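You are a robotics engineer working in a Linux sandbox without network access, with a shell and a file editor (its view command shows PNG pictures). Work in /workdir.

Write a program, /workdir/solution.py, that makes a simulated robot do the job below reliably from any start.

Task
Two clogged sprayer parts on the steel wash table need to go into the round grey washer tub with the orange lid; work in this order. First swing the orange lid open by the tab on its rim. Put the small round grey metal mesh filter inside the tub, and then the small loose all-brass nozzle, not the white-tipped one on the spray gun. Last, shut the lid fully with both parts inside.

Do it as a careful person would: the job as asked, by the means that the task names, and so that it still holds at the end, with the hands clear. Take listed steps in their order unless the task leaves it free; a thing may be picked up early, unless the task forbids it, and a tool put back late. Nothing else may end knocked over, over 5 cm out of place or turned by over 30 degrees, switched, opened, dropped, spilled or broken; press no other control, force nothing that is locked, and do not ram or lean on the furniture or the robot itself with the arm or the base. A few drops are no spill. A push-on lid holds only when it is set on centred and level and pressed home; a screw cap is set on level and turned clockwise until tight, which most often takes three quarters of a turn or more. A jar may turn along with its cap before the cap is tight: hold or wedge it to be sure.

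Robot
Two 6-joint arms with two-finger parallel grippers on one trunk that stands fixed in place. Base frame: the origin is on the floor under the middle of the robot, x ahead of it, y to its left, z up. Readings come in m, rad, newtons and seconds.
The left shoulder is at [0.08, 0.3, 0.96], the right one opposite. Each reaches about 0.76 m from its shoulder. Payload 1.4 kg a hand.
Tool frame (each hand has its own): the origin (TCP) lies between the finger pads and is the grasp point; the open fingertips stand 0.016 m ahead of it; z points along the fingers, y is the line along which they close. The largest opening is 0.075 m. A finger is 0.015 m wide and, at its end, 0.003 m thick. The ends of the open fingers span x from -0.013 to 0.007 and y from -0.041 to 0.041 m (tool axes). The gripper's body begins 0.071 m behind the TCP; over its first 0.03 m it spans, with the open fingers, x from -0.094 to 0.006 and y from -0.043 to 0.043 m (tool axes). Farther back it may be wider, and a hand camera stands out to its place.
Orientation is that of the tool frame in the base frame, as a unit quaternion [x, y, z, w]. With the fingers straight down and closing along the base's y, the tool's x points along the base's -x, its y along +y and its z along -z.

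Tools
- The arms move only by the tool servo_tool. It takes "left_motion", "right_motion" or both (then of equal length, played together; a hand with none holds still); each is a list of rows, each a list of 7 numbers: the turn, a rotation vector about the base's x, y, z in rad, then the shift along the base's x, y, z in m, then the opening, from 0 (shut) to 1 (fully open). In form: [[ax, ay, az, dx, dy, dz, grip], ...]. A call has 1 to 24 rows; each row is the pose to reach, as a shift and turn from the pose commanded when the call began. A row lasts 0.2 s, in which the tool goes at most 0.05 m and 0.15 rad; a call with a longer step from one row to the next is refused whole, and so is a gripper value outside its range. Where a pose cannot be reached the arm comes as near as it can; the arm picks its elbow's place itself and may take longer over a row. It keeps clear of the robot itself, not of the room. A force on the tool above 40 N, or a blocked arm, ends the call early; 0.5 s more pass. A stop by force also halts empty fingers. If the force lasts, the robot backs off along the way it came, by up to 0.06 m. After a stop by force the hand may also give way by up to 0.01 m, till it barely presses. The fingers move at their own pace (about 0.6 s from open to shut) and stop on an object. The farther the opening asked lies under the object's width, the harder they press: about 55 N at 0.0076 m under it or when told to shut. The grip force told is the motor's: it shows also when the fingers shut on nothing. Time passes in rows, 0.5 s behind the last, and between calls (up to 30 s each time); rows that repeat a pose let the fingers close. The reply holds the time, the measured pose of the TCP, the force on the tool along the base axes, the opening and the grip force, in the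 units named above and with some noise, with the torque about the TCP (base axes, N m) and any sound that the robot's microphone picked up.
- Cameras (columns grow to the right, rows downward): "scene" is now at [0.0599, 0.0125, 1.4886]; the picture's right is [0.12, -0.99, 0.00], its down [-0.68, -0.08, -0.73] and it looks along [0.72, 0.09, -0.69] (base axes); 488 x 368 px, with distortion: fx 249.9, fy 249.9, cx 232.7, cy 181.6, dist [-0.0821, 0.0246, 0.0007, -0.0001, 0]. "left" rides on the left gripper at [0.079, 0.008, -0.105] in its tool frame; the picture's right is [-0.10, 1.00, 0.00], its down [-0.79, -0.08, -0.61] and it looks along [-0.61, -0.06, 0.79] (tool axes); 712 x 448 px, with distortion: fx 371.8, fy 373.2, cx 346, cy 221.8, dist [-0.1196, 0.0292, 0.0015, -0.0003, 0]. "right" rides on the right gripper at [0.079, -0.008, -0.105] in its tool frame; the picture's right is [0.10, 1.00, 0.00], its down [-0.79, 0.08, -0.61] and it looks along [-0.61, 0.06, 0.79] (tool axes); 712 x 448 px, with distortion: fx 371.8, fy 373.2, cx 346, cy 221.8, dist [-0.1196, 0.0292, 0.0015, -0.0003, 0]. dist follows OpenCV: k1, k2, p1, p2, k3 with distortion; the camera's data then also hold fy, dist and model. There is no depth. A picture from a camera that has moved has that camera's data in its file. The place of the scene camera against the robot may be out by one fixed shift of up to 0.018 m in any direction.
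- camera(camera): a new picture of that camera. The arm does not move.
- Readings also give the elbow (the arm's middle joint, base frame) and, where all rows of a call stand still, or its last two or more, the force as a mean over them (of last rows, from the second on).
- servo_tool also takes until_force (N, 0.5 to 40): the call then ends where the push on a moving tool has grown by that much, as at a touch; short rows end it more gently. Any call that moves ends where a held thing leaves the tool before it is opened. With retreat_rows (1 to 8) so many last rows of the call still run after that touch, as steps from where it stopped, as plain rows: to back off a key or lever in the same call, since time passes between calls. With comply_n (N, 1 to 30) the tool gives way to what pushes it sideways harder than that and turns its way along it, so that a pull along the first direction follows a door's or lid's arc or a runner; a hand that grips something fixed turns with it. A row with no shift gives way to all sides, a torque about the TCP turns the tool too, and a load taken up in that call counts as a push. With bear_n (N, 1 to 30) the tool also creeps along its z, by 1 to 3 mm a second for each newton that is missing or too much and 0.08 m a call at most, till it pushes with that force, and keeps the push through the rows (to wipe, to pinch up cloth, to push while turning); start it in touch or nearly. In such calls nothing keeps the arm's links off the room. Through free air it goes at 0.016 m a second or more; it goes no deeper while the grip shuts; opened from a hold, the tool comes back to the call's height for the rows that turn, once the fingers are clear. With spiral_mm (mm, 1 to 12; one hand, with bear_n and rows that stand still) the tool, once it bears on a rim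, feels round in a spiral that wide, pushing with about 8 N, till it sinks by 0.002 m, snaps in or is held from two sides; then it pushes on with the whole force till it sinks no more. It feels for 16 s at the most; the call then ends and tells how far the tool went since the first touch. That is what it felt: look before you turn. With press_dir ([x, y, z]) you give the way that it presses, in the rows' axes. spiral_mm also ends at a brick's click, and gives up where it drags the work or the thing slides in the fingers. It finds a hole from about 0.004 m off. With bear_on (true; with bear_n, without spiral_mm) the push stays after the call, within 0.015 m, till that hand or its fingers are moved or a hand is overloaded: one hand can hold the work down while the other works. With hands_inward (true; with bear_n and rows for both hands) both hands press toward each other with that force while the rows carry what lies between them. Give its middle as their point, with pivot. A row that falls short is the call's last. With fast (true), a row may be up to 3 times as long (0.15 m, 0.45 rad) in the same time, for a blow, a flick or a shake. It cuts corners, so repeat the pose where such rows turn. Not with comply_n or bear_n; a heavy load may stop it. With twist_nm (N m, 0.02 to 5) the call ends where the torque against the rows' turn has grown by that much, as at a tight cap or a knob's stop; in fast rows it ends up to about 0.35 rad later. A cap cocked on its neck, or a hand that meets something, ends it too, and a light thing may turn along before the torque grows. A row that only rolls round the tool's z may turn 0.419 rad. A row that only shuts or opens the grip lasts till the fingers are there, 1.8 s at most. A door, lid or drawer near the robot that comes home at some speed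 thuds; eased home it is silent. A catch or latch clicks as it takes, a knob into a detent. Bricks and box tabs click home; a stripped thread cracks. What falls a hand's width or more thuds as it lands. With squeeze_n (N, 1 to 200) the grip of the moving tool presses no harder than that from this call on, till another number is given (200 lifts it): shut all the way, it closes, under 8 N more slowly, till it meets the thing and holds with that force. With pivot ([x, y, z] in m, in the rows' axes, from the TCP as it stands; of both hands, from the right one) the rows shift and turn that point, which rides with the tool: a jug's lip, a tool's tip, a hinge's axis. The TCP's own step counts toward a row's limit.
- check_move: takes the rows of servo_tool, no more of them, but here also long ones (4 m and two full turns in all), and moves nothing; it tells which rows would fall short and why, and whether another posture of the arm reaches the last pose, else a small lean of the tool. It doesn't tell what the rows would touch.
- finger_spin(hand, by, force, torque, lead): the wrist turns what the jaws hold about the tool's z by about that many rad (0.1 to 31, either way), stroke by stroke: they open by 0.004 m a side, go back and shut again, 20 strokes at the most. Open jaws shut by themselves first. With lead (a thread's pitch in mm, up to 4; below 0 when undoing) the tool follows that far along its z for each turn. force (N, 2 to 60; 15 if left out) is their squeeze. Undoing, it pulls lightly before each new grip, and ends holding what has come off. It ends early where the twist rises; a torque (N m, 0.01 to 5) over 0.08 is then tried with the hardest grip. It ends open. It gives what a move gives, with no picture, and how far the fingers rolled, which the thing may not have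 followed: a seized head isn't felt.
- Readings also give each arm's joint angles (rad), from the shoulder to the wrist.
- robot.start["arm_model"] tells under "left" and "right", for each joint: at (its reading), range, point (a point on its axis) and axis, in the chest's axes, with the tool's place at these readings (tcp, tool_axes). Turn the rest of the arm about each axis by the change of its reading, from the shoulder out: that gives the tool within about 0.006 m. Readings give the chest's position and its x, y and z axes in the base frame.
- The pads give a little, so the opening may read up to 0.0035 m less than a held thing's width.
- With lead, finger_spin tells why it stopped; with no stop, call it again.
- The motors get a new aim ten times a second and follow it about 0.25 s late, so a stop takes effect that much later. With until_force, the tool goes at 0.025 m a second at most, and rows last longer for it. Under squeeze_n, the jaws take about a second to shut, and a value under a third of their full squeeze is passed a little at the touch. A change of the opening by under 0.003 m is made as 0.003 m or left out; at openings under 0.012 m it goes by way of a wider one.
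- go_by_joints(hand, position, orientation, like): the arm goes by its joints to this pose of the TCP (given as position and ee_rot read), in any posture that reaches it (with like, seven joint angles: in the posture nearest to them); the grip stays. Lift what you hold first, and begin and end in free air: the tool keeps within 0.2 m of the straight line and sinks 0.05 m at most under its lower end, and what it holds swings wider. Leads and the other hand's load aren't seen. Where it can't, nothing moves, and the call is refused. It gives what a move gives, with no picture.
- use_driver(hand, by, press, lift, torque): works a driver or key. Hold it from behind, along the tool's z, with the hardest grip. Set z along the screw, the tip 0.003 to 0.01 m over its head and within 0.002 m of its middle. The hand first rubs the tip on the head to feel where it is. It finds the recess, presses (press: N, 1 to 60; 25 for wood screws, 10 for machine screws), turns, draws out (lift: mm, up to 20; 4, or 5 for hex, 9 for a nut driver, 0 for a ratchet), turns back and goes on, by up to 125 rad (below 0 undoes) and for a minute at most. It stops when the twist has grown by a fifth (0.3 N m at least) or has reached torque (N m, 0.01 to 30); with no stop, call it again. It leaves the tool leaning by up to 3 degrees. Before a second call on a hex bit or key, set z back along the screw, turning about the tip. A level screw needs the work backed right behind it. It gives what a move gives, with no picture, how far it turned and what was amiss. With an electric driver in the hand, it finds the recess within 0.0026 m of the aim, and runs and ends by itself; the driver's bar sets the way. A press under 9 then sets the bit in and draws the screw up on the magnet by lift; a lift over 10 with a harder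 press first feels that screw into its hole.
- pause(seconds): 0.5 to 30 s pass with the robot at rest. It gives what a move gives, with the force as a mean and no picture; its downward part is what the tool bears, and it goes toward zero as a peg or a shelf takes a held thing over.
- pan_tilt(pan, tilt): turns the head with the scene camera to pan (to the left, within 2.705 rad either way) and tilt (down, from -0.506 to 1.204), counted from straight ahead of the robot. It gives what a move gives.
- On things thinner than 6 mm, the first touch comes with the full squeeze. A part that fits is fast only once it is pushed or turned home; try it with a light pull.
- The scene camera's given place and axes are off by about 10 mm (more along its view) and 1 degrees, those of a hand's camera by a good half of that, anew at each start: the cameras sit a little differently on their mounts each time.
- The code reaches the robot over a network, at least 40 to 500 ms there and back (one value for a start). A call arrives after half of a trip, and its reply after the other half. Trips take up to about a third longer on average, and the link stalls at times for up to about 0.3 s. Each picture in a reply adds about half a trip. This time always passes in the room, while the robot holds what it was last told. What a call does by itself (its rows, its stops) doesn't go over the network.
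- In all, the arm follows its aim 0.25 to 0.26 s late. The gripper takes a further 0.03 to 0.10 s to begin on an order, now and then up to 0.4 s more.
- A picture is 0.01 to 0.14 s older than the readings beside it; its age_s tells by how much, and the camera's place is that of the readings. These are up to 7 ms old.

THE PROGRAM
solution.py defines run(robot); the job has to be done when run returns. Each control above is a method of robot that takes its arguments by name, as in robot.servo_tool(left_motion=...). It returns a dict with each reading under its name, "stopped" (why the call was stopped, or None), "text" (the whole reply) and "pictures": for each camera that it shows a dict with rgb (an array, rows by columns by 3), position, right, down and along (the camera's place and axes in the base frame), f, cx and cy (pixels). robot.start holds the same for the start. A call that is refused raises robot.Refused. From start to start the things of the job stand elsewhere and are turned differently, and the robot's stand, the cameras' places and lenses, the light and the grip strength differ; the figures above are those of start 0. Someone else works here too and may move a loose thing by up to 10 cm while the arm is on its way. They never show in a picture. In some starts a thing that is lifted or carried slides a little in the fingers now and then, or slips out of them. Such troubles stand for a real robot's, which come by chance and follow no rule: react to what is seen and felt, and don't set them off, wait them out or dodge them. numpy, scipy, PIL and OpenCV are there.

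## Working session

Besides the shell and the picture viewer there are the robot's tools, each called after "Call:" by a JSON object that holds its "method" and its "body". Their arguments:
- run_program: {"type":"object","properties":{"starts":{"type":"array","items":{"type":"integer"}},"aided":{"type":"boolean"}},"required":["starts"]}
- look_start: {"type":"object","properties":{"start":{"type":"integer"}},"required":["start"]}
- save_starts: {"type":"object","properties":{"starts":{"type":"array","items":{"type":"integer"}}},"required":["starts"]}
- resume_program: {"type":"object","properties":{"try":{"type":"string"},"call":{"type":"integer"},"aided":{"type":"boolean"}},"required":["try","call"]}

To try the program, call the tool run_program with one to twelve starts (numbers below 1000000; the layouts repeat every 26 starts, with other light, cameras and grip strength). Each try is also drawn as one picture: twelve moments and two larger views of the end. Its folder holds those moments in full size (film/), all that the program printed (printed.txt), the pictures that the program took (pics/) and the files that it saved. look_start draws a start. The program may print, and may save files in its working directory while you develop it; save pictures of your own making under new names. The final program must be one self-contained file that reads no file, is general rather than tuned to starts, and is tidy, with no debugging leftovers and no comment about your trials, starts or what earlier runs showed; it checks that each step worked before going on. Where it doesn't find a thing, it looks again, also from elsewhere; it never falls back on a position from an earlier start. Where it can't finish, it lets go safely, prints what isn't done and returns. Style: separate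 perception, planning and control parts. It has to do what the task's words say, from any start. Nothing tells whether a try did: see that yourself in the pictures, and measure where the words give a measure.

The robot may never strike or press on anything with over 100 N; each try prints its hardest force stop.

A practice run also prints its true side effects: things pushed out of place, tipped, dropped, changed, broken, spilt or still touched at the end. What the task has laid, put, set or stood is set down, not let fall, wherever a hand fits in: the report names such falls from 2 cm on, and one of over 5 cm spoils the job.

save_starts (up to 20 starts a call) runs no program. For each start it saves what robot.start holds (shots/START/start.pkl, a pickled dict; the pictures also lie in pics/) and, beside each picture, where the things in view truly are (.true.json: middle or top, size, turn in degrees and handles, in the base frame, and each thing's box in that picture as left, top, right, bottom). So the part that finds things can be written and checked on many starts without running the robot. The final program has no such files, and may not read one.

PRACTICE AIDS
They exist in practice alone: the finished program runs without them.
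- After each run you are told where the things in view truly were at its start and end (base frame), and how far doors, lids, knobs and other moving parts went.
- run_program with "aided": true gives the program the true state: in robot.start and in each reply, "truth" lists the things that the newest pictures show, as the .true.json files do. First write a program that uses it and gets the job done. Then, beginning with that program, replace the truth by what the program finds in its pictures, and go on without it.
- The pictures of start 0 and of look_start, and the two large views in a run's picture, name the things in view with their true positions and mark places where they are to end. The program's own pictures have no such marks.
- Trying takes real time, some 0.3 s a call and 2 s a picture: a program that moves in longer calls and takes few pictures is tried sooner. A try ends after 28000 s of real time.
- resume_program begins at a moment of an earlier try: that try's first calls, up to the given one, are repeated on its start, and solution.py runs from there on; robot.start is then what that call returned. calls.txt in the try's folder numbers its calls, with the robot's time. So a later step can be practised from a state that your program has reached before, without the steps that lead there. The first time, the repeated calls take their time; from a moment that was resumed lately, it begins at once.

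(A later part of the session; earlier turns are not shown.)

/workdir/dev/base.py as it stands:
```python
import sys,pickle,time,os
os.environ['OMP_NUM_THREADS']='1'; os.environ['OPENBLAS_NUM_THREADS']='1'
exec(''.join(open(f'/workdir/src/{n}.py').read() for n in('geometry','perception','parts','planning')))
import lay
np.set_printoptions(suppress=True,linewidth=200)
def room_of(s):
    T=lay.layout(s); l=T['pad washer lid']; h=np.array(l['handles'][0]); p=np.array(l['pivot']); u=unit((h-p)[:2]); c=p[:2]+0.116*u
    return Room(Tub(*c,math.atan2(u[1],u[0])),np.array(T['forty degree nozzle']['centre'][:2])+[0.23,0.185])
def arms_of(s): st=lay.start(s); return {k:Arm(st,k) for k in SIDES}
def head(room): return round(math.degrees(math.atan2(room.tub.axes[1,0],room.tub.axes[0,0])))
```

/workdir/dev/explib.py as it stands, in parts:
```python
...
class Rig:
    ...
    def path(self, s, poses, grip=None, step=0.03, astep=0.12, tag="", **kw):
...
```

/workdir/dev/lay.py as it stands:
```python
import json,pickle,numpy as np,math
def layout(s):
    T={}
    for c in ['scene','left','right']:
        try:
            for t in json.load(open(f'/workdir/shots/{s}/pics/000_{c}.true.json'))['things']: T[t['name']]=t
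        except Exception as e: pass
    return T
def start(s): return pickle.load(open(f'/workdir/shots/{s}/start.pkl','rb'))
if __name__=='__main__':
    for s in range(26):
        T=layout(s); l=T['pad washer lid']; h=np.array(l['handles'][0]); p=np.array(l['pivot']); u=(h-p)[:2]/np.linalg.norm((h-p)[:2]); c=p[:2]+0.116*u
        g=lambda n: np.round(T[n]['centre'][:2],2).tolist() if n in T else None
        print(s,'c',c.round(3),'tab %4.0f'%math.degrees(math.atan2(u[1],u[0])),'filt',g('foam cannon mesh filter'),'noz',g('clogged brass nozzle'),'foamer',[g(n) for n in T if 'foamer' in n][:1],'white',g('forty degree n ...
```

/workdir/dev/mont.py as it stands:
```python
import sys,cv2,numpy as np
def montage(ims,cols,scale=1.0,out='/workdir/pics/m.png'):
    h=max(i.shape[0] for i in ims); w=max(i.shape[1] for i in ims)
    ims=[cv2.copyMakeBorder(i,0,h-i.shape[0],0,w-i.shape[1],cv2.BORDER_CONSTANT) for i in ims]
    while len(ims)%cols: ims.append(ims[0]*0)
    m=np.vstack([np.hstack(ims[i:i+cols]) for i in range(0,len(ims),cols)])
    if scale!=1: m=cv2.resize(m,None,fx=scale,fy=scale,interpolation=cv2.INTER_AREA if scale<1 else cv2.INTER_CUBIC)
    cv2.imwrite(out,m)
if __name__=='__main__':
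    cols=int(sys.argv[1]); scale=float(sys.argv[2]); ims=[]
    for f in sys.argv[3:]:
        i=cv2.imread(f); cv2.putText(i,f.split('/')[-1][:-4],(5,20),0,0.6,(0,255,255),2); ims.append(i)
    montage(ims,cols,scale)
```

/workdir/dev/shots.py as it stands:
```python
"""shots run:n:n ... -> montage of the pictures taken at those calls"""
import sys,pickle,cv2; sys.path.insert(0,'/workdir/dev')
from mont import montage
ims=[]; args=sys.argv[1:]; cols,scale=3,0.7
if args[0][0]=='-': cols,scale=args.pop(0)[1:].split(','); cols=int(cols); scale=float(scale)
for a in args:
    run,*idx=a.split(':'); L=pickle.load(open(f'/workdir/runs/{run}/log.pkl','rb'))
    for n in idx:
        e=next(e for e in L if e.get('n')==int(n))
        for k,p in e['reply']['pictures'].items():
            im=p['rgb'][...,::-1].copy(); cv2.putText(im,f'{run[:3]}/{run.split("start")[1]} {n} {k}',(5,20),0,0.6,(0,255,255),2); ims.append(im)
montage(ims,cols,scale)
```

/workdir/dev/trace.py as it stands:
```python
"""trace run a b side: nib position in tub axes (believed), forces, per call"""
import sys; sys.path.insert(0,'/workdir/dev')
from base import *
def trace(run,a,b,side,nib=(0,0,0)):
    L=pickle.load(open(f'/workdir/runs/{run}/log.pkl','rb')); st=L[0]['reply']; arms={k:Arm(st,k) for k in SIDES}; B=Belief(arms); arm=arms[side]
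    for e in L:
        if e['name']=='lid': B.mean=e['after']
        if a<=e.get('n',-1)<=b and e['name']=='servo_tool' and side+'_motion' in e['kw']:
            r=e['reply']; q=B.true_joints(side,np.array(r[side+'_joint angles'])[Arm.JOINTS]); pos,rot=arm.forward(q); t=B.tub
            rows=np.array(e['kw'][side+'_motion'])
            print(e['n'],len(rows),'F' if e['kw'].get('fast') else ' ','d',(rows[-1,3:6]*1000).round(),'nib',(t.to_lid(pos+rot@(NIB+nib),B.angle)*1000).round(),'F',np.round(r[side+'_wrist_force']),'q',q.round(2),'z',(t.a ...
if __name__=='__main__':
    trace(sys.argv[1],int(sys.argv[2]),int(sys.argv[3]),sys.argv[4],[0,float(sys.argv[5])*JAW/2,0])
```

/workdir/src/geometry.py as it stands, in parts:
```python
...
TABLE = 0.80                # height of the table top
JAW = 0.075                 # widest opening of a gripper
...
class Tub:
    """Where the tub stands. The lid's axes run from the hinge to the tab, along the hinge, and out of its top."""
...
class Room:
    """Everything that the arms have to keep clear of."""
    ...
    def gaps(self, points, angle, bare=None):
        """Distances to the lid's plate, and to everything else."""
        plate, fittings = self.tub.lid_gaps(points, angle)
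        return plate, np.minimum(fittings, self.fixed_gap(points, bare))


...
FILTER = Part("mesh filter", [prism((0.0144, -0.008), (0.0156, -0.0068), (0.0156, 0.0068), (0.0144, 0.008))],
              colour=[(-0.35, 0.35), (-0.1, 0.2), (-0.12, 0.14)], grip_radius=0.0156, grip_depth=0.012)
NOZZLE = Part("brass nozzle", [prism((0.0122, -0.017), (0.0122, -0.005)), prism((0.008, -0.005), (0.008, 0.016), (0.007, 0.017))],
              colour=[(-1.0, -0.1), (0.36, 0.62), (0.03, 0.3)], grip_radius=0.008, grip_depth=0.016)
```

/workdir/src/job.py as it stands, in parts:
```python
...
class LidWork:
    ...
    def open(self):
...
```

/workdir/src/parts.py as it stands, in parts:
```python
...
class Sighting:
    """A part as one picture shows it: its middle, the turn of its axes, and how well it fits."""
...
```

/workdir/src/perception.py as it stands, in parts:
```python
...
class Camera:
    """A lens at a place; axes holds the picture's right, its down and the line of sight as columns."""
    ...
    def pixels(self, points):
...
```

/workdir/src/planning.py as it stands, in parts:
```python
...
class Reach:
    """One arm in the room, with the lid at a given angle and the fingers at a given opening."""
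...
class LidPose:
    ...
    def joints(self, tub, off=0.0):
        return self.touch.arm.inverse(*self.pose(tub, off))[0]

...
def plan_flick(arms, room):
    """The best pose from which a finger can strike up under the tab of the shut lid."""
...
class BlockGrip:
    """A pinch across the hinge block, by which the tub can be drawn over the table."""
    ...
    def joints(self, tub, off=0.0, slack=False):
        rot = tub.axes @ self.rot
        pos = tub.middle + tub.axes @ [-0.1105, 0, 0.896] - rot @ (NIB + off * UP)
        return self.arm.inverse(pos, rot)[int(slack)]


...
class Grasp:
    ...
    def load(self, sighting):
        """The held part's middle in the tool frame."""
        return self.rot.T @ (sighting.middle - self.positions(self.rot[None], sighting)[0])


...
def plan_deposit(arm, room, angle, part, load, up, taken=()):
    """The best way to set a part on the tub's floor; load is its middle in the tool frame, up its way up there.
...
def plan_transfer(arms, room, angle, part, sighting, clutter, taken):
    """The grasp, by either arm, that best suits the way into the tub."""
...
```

```bash
cd /workdir/dev; cat > t_turn.py <<'E'
from base import *
def grips(arms,room,sign):
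    t=room.tub; out=[]
    for arm in arms.values():
      for lean in np.arange(0.4,1.5,0.1):
        for mir in (False,True):
            g=BlockGrip(arm,lean,mir); cs=[]
            for d in np.radians(np.arange(0,131,10)):
                tub=Tub(*t.middle[:2],t.heading+sign*d); R=Reach(arm,Room(tub,room.foamer),0.0,JAW)
                sl=min(g.joints(tub,o,True) for o in(0,0.04)); G=np.minimum(*R.gaps(g.joints(tub)))[0]; G[R.ends[0]]+=0.012
                if sl<0.08 or G.min()<0.005: break
                cs.append((sl,G.min()))
            if cs: out.append((len(cs),arm.side,round(lean,1),mir,np.min(cs,0).round(3)))
    out.sort(key=lambda o:(-o[0],-o[4][1])); return [(10*(o[0]-1),*o[1:]) for o in out[:3]]
for s in (1,2,4,8,12,19):
    r=room_of(s); arms=arms_of(s)
    for sg in(1,-1): print(s,head(r),sg,*['%d %s %.1f %s %s |'%g for g in grips(arms,r,sg)])
E
python3 t_turn.py
cat > t_turn2.py <<'E'
from base import *
NAME={FILTER:'foam cannon mesh filter',NOZZLE:'clogged brass nozzle'}
def one(arms,room,a,part,xy,taken=()):
    S=Sighting(np.r_[xy,TABLE+part.height/2],np.eye(3),1,None); g=plan_transfer(arms,room,a,part,S,np.zeros((0,3)),taken)
    if g is None: return 'NONE',None
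    d=plan_deposit(g.arm,room,a,part,g.load(S),g.rot[2],taken); R=Reach(g.arm,room,a,2*part.grip_radius+0.012)
    G=np.minimum(*R.gaps(np.array([d.joints(room.tub,l) for l in np.arange(0,0.121,0.01)]))); G[:2,R.ends[0]]+=0.015; cl=G.min(1)
    return '%s g%.1f d%.1f fall%3.0f cl%3.0f/%3.0f'%(g.arm.side[0],g.cost,d.cost,d.fall*1000,cl.min()*1000,cl[-1]*1000), room.tub.middle+room.tub.axes@(d.pos+d.rot@g.load(S))
def both(s,room,arms):
    T=lay.layout(s); c=room.tub.middle[:2]; a=math.radians(90); out=[]; taken=[]
    for p,dy in((FILTER,-0.2),(NOZZLE,0.2)):
        t,at=one(arms,room,a,p,T[NAME[p]]['centre'][:2] if NAME[p] in T else c+[-0.05,dy],taken); out.append(t); taken=[at] if at is not None else []
    return ' | '.join(out)
if __name__=='__main__':
  for s in map(int,sys.argv[1:]):
    r=room_of(s); arms=arms_of(s)
    for h in (-120,-100,100,120):
        room=Room(Tub(*r.tub.middle[:2],math.radians(h)),r.foamer); f=plan_flick(arms,room)
        print(s,h,'flick %.1f'%(f.cost if f else 99),both(s,room,arms),flush=True)
E
python3 t_turn2.py 1 4 12 > /tmp/o1 & python3 t_turn2.py 2 8 19; wait; cat /tmp/o1
```

```text
1 15 1 10 left 0.4 False [0.29  0.005] |
1 15 -1 100 left 0.4 False [0.178 0.006] |
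2 -3 1 10 left 0.4 False [0.531 0.009] | 0 left 0.5 False [0.692 0.009] | 0 left 0.6 False [0.757 0.005] |
2 -3 -1 90 left 0.6 False [0.087 0.005] | 80 left 0.4 False [0.256 0.01 ] | 80 left 0.5 False [0.318 0.009] |
4 1 1 80 right 0.6 False [0.321 0.014] | 80 right 0.5 False [0.267 0.012] | 80 right 0.7 False [0.367 0.012] |
4 1 -1 30 right 0.4 False [0.237 0.01 ] | 10 right 0.5 False [0.61  0.012] | 10 left 0.4 False [0.11  0.006] |
8 -1 1 50 left 0.5 False [0.183 0.011] | 50 left 0.4 False [0.184 0.01 ] | 40 left 0.6 False [0.388 0.008] |
8 -1 -1 80 left 1.0 False [0.128 0.017] | 80 left 0.8 False [0.224 0.016] | 80 left 0.9 False [0.187 0.016] |
12 0 1 80 right 0.4 False [0.176 0.009] | 10 left 0.4 False [0.211 0.006] |
12 0 -1 80 left 0.4 False [0.168 0.006] | 20 right 0.4 False [0.199 0.008] |
19 -1 1 70 right 0.5 False [0.243 0.012] | 60 right 0.4 False [0.107 0.01 ] | 20 left 0.5 False [0.269 0.012] |
19 -1 -1 80 left 0.6 False [0.134 0.014] | 80 left 0.7 False [0.22  0.013] | 80 left 0.8 False [0.281 0.008] |
2 -120 flick 0.2 r g0.1 d0.5 fall 10 cl 13/ 26 | l g0.8 d0.8 fall  0 cl 16/ 24
2 -100 flick 0.1 r g0.1 d0.4 fall  8 cl 14/ 32 | l g5.1 d0.9 fall  0 cl 14/ 21
2 100 flick 0.2 l g2.3 d0.2 fall  7 cl 14/ 32 | l g0.2 d0.5 fall  0 cl 16/ 37
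2 120 flick 0.1 r g0.1 d1.4 fall  3 cl 11/ 16 | l g0.4 d0.3 fall  5 cl 14/ 31
8 -120 flick 0.2 r g0.1 d0.9 fall 15 cl 13/ 23 | l g5.8 d0.8 fall  0 cl 16/ 31
8 -100 flick 0.1 r g0.1 d1.1 fall 12 cl 12/ 20 | l g5.2 d0.8 fall  1 cl 14/ 33
8 100 flick 0.3 l g1.2 d0.2 fall  9 cl 15/ 37 | l g0.1 d0.3 fall  3 cl 15/ 34
8 120 flick 0.2 l g0.2 d0.2 fall  7 cl 14/ 29 | l g0.1 d0.6 fall  1 cl 17/ 36
19 -120 flick 0.1 r g0.0 d0.8 fall 12 cl 12/ 38 | l g0.2 d0.6 fall  0 cl 13/ 31
19 -100 flick 0.1 r g0.0 d0.9 fall 14 cl 13/ 36 | l g0.2 d1.5 fall  1 cl 10/ 22
19 100 flick 0.2 r g5.0 d3.0 fall 19 cl  8/ 25 | l g0.0 d0.4 fall  2 cl 15/ 32
19 120 flick 0.1 r g1.4 d2.3 fall 16 cl  9/ 24 | l g0.0 d0.5 fall  6 cl 14/ 32
1 -120 flick 0.1 r g0.1 d0.6 fall 13 cl 14/ 40 | l g0.3 d0.3 fall  3 cl 15/ 23
1 -100 flick 0.1 r g0.1 d0.4 fall 10 cl 14/ 35 | l g0.2 d0.4 fall  0 cl 13/ 27
1 100 flick 0.2 r g2.0 d2.6 fall 17 cl 11/ 15 | l g0.0 d0.5 fall  2 cl 15/ 40
1 120 flick 0.1 r g0.7 d1.7 fall 13 cl 11/ 20 | l g0.0 d0.5 fall  3 cl 14/ 39
4 -120 flick 0.1 r g0.1 d0.3 fall  7 cl 13/ 30 | l g0.0 d2.2 fall  4 cl 10/ 14
4 -100 flick 0.2 r g0.1 d0.2 fall  7 cl 14/ 33 | l g0.0 d3.7 fall  7 cl  7/ 13
4 100 flick 0.1 r g0.1 d0.5 fall 10 cl 14/ 31 | l g0.0 d0.4 fall  5 cl 16/ 28
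4 120 flick 0.1 r g0.1 d0.3 fall  8 cl 15/ 36 | l g0.0 d0.5 fall  7 cl 15/ 27
12 -120 flick 0.1 r g0.1 d0.4 fall  7 cl 13/ 23 | l g0.2 d0.9 fall  1 cl 13/ 20
12 -100 flick 0.2 r g0.1 d0.2 fall  8 cl 15/ 35 | l g0.1 d2.0 fall  3 cl 10/ 15
12 100 flick 0.1 r g0.1 d1.1 fall 14 cl 13/ 24 | l g0.0 d0.4 fall  5 cl 15/ 31
12 120 flick 0.1 r g0.1 d0.6 fall  8 cl 13/ 25 | l g0.0 d0.4 fall  5 cl 14/ 39
```

```bash
cd /workdir/dev; tail -16 ../runs/014_start0/notes.txt | cut -c1-150; python3 trace.py 014_start0 131 157 left 1;  python3 shots.py -3,1.0 014_start0:$(grep -a " lid " ../runs/014_start0/notes.txt | awk '$1>130 {printf "%s:",$1}' | sed 's/:$//')
```

```text
115 held err [-0.   4.4 15.2] tilt 1
115 route left legs 2 clear 31 (1s)
117    lid left None [16 16  1 34] angle 88.1+-0.9 true [   0.575   -0.029 -177.722   87.506] err [-1.4  0.5  0.4]
118    lid scene True [67 67  0  4] angle 88.2+-0.9 true [   0.575   -0.029 -177.722   87.506] err [-1.7  0.4  0.5]
126 settle miss 13.6 (0s)
127 set_grip left 0.028 -> 0.0275 tip z 0.8318 (0s)
130 look b left 0.58L [0.595 0.008 0.827] size/floor [219.  233.9] err [-2.8  4.   4.4] tilt 90 (2s)
130 plan_stroke left1 cost 16.7 88>3 (2s)
131 route left legs 3 clear 31 (1s)
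133    lid left True [32 39  1 17] angle 88.1+-0.7 true [   0.575   -0.029 -177.722   87.506] err [-1.  -0.6  0.4]
137    lid left False [ 4 51 10 15] angle 88.1+-0.7 true [   0.575   -0.029 -177.722   87.506] err [-1.  -0.6  0.4]
138    lid scene True [60 60  0  3] angle 88.1+-0.7 true [   0.575   -0.029 -177.722   87.506] err [-0.6 -0.9  0.5]
142 settle miss 26.8 (0s)
155    ! ['heard: click', 'stopped in row 7 (left hand): the force on the tool passed its limit at 40 N (the readings are from after the stop); the co
157    lid left True [49 53  2 46] angle -0.4+-0.6 true [   0.575   -0.029 -177.722   -0.   ] err [-0.3 -3.6  0.7]
159    lid scene True [115 115   2   5] angle -0.1+-0.8 true [   0.575   -0.029 -177.722   -0.   ] err [0.7 0.9 0. ]
131 1   d [0. 0. 0.] nib [ 33. -34. -97.] F [ 0. -0. -0.] q [ 0.67  0.92  0.76  0.94  1.82 -0.86] z [-0.52  0.13 -0.85] y [-0.85 -0.09  0.51] 
132 21   d [106.  75. 232.] nib [278. -94.  18.] F [-1. -1.  2.] q [ 0.15  0.77  0.81 -0.09  0.57 -0.2 ] z [-0.36  0.93  0.05] y [-0.89 -0.36  0.27] 
134 4   d [  9. -49. -10.] nib [262. -49.  26.] F [ 3. -0.  1.] q [ 0.23  0.91  0.62 -0.03  0.64 -0.2 ] z [-0.35  0.94  0.05] y [-0.9  -0.35  0.26] 
135 1   d [ 1. -1. -5.] nib [259. -48.  27.] F [3. 1. 3.] q [ 0.23  0.91  0.63 -0.05  0.64 -0.2 ] z [-0.35  0.94  0.05] y [-0.9  -0.35  0.26] 
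136 5   d [  6. -47. -16.] nib [243.  -2.  29.] F [ 6. -1.  1.] q [ 0.31  1.07  0.39  0.04  0.72 -0.21] z [-0.35  0.93  0.05] y [-0.9  -0.35  0.26] 
139 1   d [ 0.  0. -0.] nib [241.  -1.  30.] F [-3.  2. -0.] q [ 0.31  1.08  0.36  0.06  0.72 -0.21] z [-0.35  0.93  0.04] y [-0.9  -0.35  0.26] 
140 2   d [  2.  -1. -16.] nib [230.   0.  33.] F [-6.  2.  0.] q [ 0.31  1.12  0.32  0.08  0.73 -0.22] z [-0.36  0.93  0.03] y [-0.9  -0.35  0.25] 
141 1   d [-2.  0. -6.] nib [211.   1.  32.] F [-8.  2. -0.] q [ 0.31  1.11  0.36  0.11  0.73 -0.22] z [-0.36  0.93 -0.01] y [-0.91 -0.35  0.21] 
142 1   d [-1.  0. -1.] nib [211.   1.  33.] F [ 2. -0.  1.] q [ 0.31  1.11  0.37  0.1   0.73 -0.22] z [-0.36  0.93 -0.  ] y [-0.91 -0.35  0.21] 
143 5   d [-50.   1.   4.] nib [199.   0.  -8.] F [ 7. -2.  0.] q [ 0.33  0.88  0.7   0.19  0.68 -0.36] z [-0.29  0.95 -0.13] y [-0.95 -0.26  0.19] 
144 5   d [-47.   3.  17.] nib [223.  -0. -56.] F [ 9. -3.  2.] q [ 0.34  0.74  0.78  0.4   0.62 -0.53] z [-0.2   0.96 -0.2 ] y [-0.96 -0.15  0.23] 
145 7   d [-35.  -4.   3.] nib [218.  -3. -91.] F [ 8. -2.  3.] q [ 0.36  0.6   1.    0.32  0.63 -0.27] z [-0.19  0.96 -0.2 ] y [-0.98 -0.2  -0.01] 
146 4   d [-32.  -0. -13.] nib [ 205.   -2. -125.] F [ 6. -2.  2.] q [ 0.38  0.57  0.98  0.56  0.62 -0.45] z [-0.11  0.95 -0.3 ] y [-0.99 -0.12 -0.  ] 
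147 4   d [-27.  -0. -19.] nib [ 190.    0. -157.] F [ 6. -0.  2.] q [ 0.42  0.57  0.93  0.81  0.63 -0.64] z [-0.03  0.92 -0.4 ] y [-1.   -0.03  0.01] 
148 9   d [-12. -10. -45.] nib [ 152.   15. -175.] F [10. -3.  4.] q [ 0.52  0.56  0.99  0.91  0.87 -0.93] z [-0.05  0.81 -0.59] y [-0.98  0.08  0.2 ] 
149 5   d [-17.   5. -26.] nib [ 131.   10. -194.] F [ 2. -0.  2.] q [ 0.56  0.6   0.92  1.09  0.95 -1.06] z [-0.    0.71 -0.7 ] y [-0.96  0.19  0.2 ] 
150 7   d [-16.  -2. -27.] nib [  89.   12. -212.] F [ 7. -2.  3.] q [ 0.54  0.6   1.07  1.    0.82 -0.94] z [ 0.1   0.75 -0.65] y [-0.99  0.14  0.  ] 
151 5   d [-10.   3. -28.] nib [  67.    7. -224.] F [-1.  1.  0.] q [ 0.57  0.67  0.99  1.16  0.91 -1.04] z [ 0.15  0.65 -0.74] y [-0.98  0.21 -0.01] 
152 6   d [ -6.  -3. -29.] nib [  37.   11. -233.] F [-10.   4.  -2.] q [ 0.55  0.74  0.99  1.15  0.79 -0.97] z [ 0.24  0.69 -0.68] y [-0.97  0.18 -0.17] 
153 7   d [ 0. -0.  3.] nib [  35.   13. -233.] F [-4.  1. -0.] q [ 0.55  0.73  1.01  1.12  0.78 -0.96] z [ 0.24  0.7  -0.68] y [-0.97  0.17 -0.17] 
154 9   d [0. 0. 0.] nib [  36.   13. -232.] F [-5.  2. -0.] q [ 0.55  0.74  1.    1.13  0.78 -0.97] z [ 0.24  0.69 -0.68] y [-0.97  0.18 -0.17] 
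155 11   d [0. 0. 0.] nib [  27.   10. -233.] F [-0.  0.  0.] q [ 0.54  0.75  1.01  1.13  0.79 -0.98] z [ 0.25  0.68 -0.69] y [-0.97  0.17 -0.18] 
156 7   d [-1. 18. 50.] nib [  63.  -18. -237.] F [-5.  1. -2.] q [ 0.51  0.86  0.64  1.53  0.8  -0.99] z [ 0.3   0.63 -0.72] y [-0.95  0.13 -0.28] 
```

View /workdir/pics/m.png

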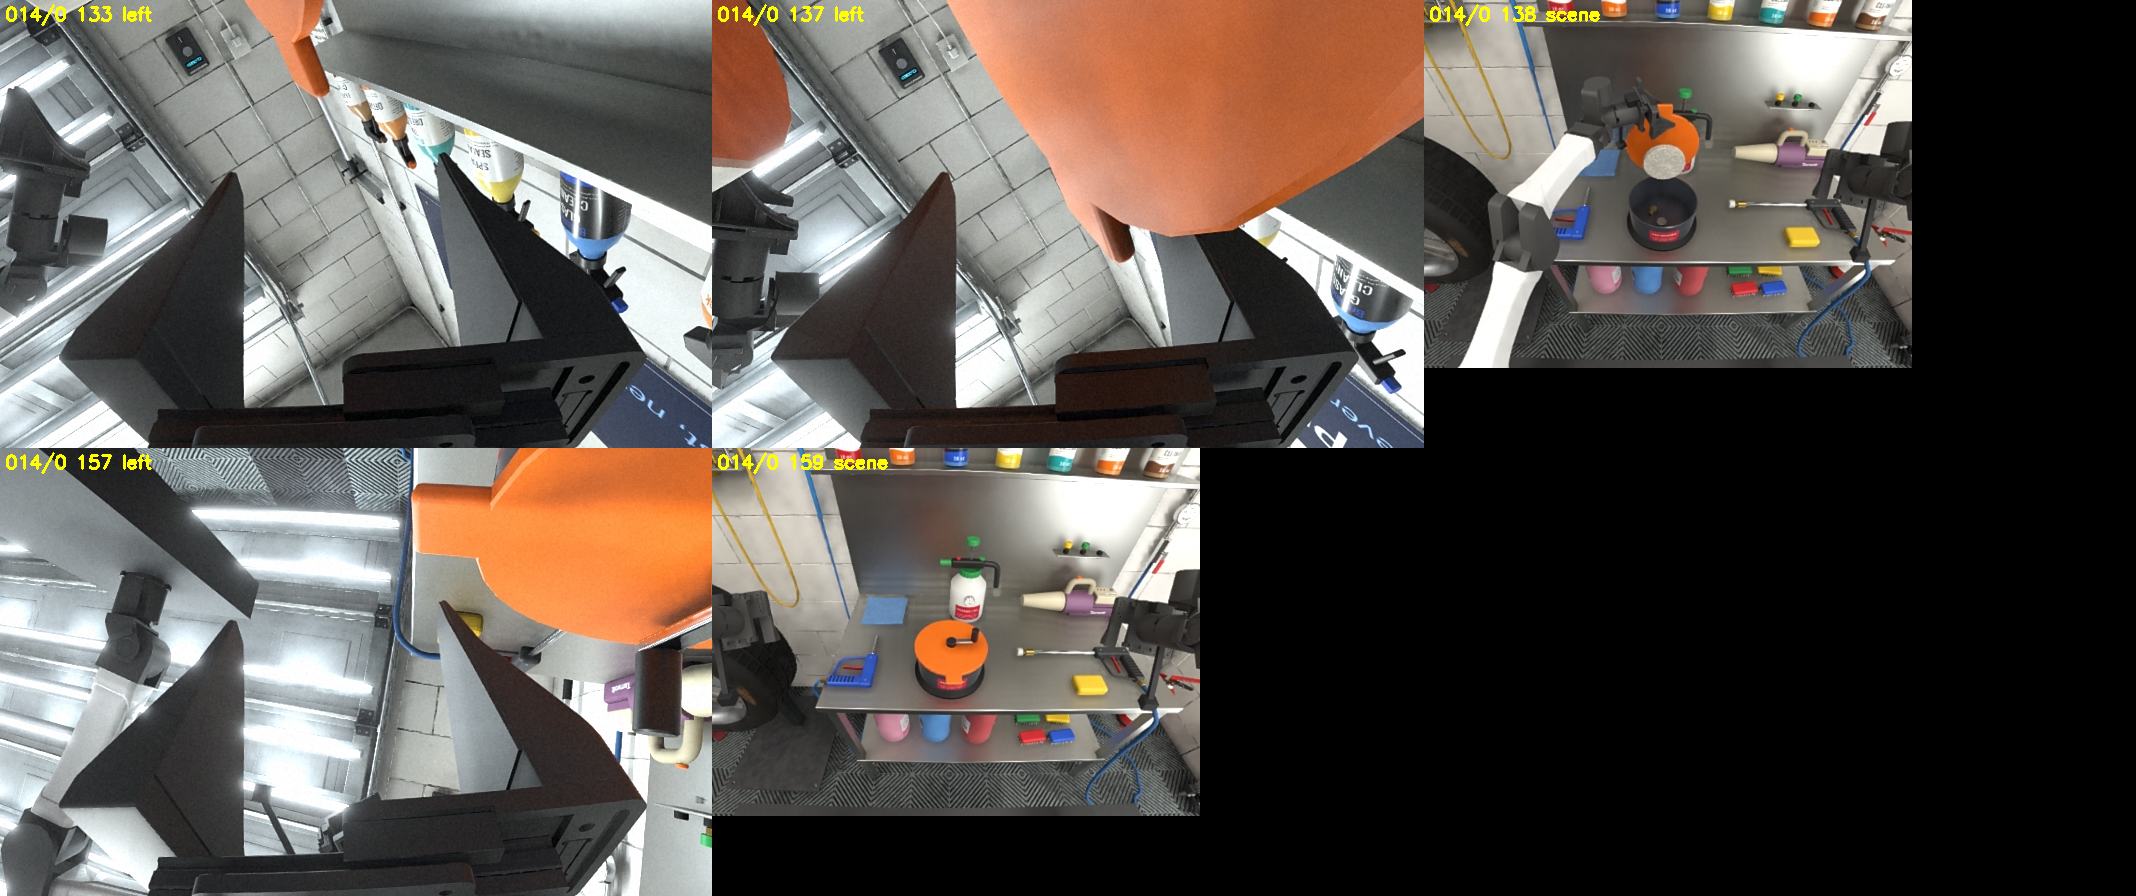

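```bash
cd /workdir/dev; python3 shots.py -3,0.6 014_start7:87:90 014_start0:90:93:76:115
```

```text
(no output)
```

View /workdir/pics/m.png

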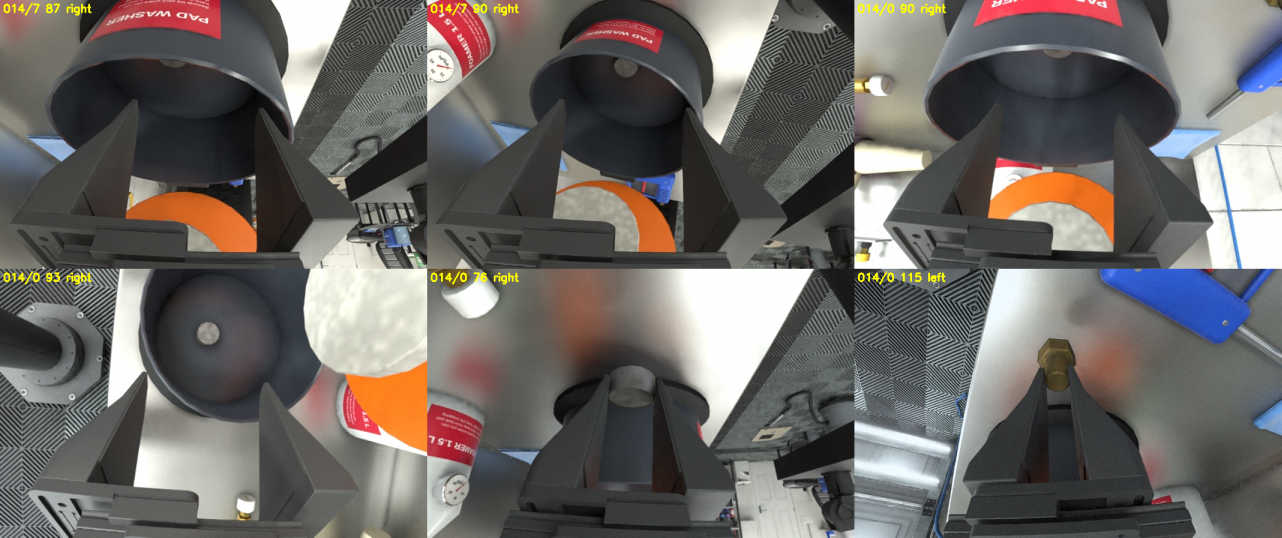

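```bash
cd /workdir/dev; python3 trace.py 014_start0 102 129 left 0 | cut -c1-150; python3 - <<'E'
import sys; sys.path.insert(0,'/workdir/dev')
from base import *
from mont import montage
ims=[]
for run in('014_start0','014_start7','014_start10'):
  for e in pickle.load(open(f'/workdir/runs/{run}/log.pkl','rb')):
    if e['name']=='held':
        cam=Camera(e['picture'],e['place'],e['axes']); part=FILTER if 'filter' in e['part'] else NOZZLE; m=e['pos']+e['rot']@e['load'][:3]
        im=e['picture']['rgb'][...,::-1].copy()
        for pc in part.pieces:
            for p in cam.pixels(pc+m): cv2.circle(im,(int(p[0]),int(p[1])),1,(0,255,0),-1)
        ims.append(cv2.resize(im[90:250,270:430],None,fx=1.6,fy=1.6)); print(run,m.round(4),e['true']['centre'],e['picture'].get('age_s'))
montage(ims,5)
E
```

```text
102 1   d [0. 0. 0.] nib [ -15. -204. -198.] F [-2.  1. -0.] q [ 0.32  0.71  1.13  1.19  1.48 -0.72] z [-0.07  0.13 -0.99] y [-0.88 -0.47  0.  ] 
103 1   d [-1.  3.  1.] nib [ -15. -204. -198.] F [ 3. -1.  1.] q [ 0.32  0.71  1.13  1.19  1.48 -0.72] z [-0.07  0.13 -0.99] y [-0.88 -0.47  0.  ] 
104 4   d [  1.  -3. -48.] nib [ -59. -202. -197.] F [ 0. -0.  2.] q [ 0.32  0.74  1.26  1.02  1.48 -0.72] z [-0.08  0.13 -0.99] y [-0.88 -0.47  0.01]
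105 1   d [-1.  1. -5.] nib [ -65. -203. -200.] F [-9.  3. -0.] q [ 0.32  0.75  1.27  1.02  1.47 -0.72] z [-0.06  0.13 -0.99] y [-0.89 -0.46 -0.  ] 
107 1   d [ 1. -0. -0.] nib [ -68. -204. -200.] F [-8.  2. -1.] q [ 0.32  0.76  1.27  1.02  1.48 -0.72] z [-0.06  0.12 -0.99] y [-0.89 -0.46 -0.01] 
108 1   d [ 2. -1.  2.] nib [ -67. -203. -197.] F [-5.  1. -0.] q [ 0.32  0.76  1.25  1.03  1.48 -0.72] z [-0.06  0.12 -0.99] y [-0.89 -0.46 -0.  ] 
109 2   d [  1.  -1. -22.] nib [ -84. -200. -194.] F [-2.  2.  2.] q [ 0.32  0.79  1.27  0.97  1.48 -0.72] z [-0.07  0.13 -0.99] y [-0.89 -0.46  0.  ]
110 1   d [-3.  1. -3.] nib [ -91. -201. -200.] F [ 3. -1.  1.] q [ 0.32  0.79  1.31  0.95  1.48 -0.72] z [-0.06  0.12 -0.99] y [-0.89 -0.46 -0.  ] 
111 1   d [2. 0. 3.] nib [ -90. -201. -199.] F [-6.  2. -0.] q [ 0.32  0.79  1.3   0.95  1.48 -0.71] z [-0.06  0.12 -0.99] y [-0.88 -0.47 -0.  ] 
112 1   d [1. 0. 2.] nib [ -89. -201. -197.] F [ 1. -0.  1.] q [ 0.32  0.79  1.3   0.95  1.48 -0.71] z [-0.07  0.12 -0.99] y [-0.88 -0.47  0.  ] 
113 1   d [0. 0. 0.] nib [ -88. -202. -198.] F [-7.  2. -0.] q [ 0.32  0.79  1.29  0.96  1.48 -0.71] z [-0.06  0.12 -0.99] y [-0.88 -0.47 -0.  ] 
114 6   d [-2.  4. 70.] nib [ -28. -206. -200.] F [-0. -0. -2.] q [ 0.32  0.74  1.13  1.19  1.48 -0.72] z [-0.04  0.11 -0.99] y [-0.88 -0.47 -0.01] 
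116 8   d [  72. -175.   53.] nib [  35.  -26. -128.] F [ 4. -3.  1.] q [ 0.68  0.89  0.76  0.93  1.83 -0.86] z [-0.55  0.15 -0.82] y [-0.83 -0.11  0.
119 1   d [-0. -0. -0.] nib [  35.  -25. -128.] F [-12.  10.  -6.] q [ 0.68  0.9   0.76  0.93  1.83 -0.86] z [-0.55  0.15 -0.82] y [-0.83 -0.1   0.54]
120 1   d [1. 1. 2.] nib [  38.  -26. -125.] F [ 2. -1. -0.] q [ 0.68  0.9   0.75  0.93  1.84 -0.86] z [-0.56  0.15 -0.81] y [-0.83 -0.11  0.55] 
121 4   d [ 12.   4. -38.] nib [   9.  -27. -116.] F [ 2. -2.  2.] q [ 0.66  0.91  0.85  0.81  1.84 -0.87] z [-0.57  0.14 -0.81] y [-0.82 -0.11  0.56]
122 3   d [  9.   4. -34.] nib [ -29.  -32. -107.] F [-11.   7.  -1.] q [ 0.65  0.94  0.93  0.69  1.83 -0.89] z [-0.57  0.14 -0.81] y [-0.82 -0.1   0.
123 3   d [  7.   2. -24.] nib [ -53.  -36. -100.] F [ 3. -3.  1.] q [ 0.63  0.99  0.95  0.64  1.83 -0.9 ] z [-0.57  0.13 -0.81] y [-0.82 -0.11  0.56]
124 3   d [  7.   1. -24.] nib [-64. -32. -90.] F [ 1. -1.  2.] q [ 0.63  1.02  0.94  0.58  1.82 -0.91] z [-0.58  0.15 -0.8 ] y [-0.81 -0.11  0.57] 
125 1   d [-2.  2. -7.] nib [-65. -31. -88.] F [-8.  6.  2.] q [ 0.63  1.02  0.94  0.57  1.82 -0.91] z [-0.59  0.15 -0.79] y [-0.81 -0.11  0.58] 
126 1   d [-5.  3. -9.] nib [-66. -31. -87.] F [ 4. -4.  5.] q [ 0.62  1.02  0.94  0.56  1.82 -0.91] z [-0.59  0.16 -0.79] y [-0.81 -0.11  0.58] 
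127 1   d [0. 0. 0.] nib [-79. -34. -92.] F [-6.  4.  2.] q [ 0.62  1.04  0.95  0.57  1.81 -0.91] z [-0.57  0.14 -0.81] y [-0.82 -0.1   0.56] 
128 11   d [-32. -15. 115.] nib [   5.  -31. -131.] F [-1.  1. -3.] q [ 0.67  0.93  0.79  0.92  1.82 -0.87] z [-0.51  0.12 -0.85] y [-0.86 -0.08  0.5 
129 1   d [0. 0. 0.] nib [  15.  -31. -129.] F [1. 0. 0.] q [ 0.67  0.92  0.76  0.94  1.82 -0.86] z [-0.52  0.13 -0.85] y [-0.85 -0.09  0.51] 
014_start0 [ 0.5448 -0.2263  0.864 ] [0.546, -0.219, 0.858] 0.111
014_start0 [0.481  0.1734 0.8782] [0.481, 0.169, 0.863] 0.1
014_start7 [ 0.4052 -0.2191  0.8693] [0.408, -0.216, 0.867] 0.123
014_start10 [ 0.3768 -0.2804  0.8735] [0.388, -0.28, 0.871] 0.026
014_start10 [0.3952 0.2629 0.8744] [0.408, 0.262, 0.877] 0.032
```

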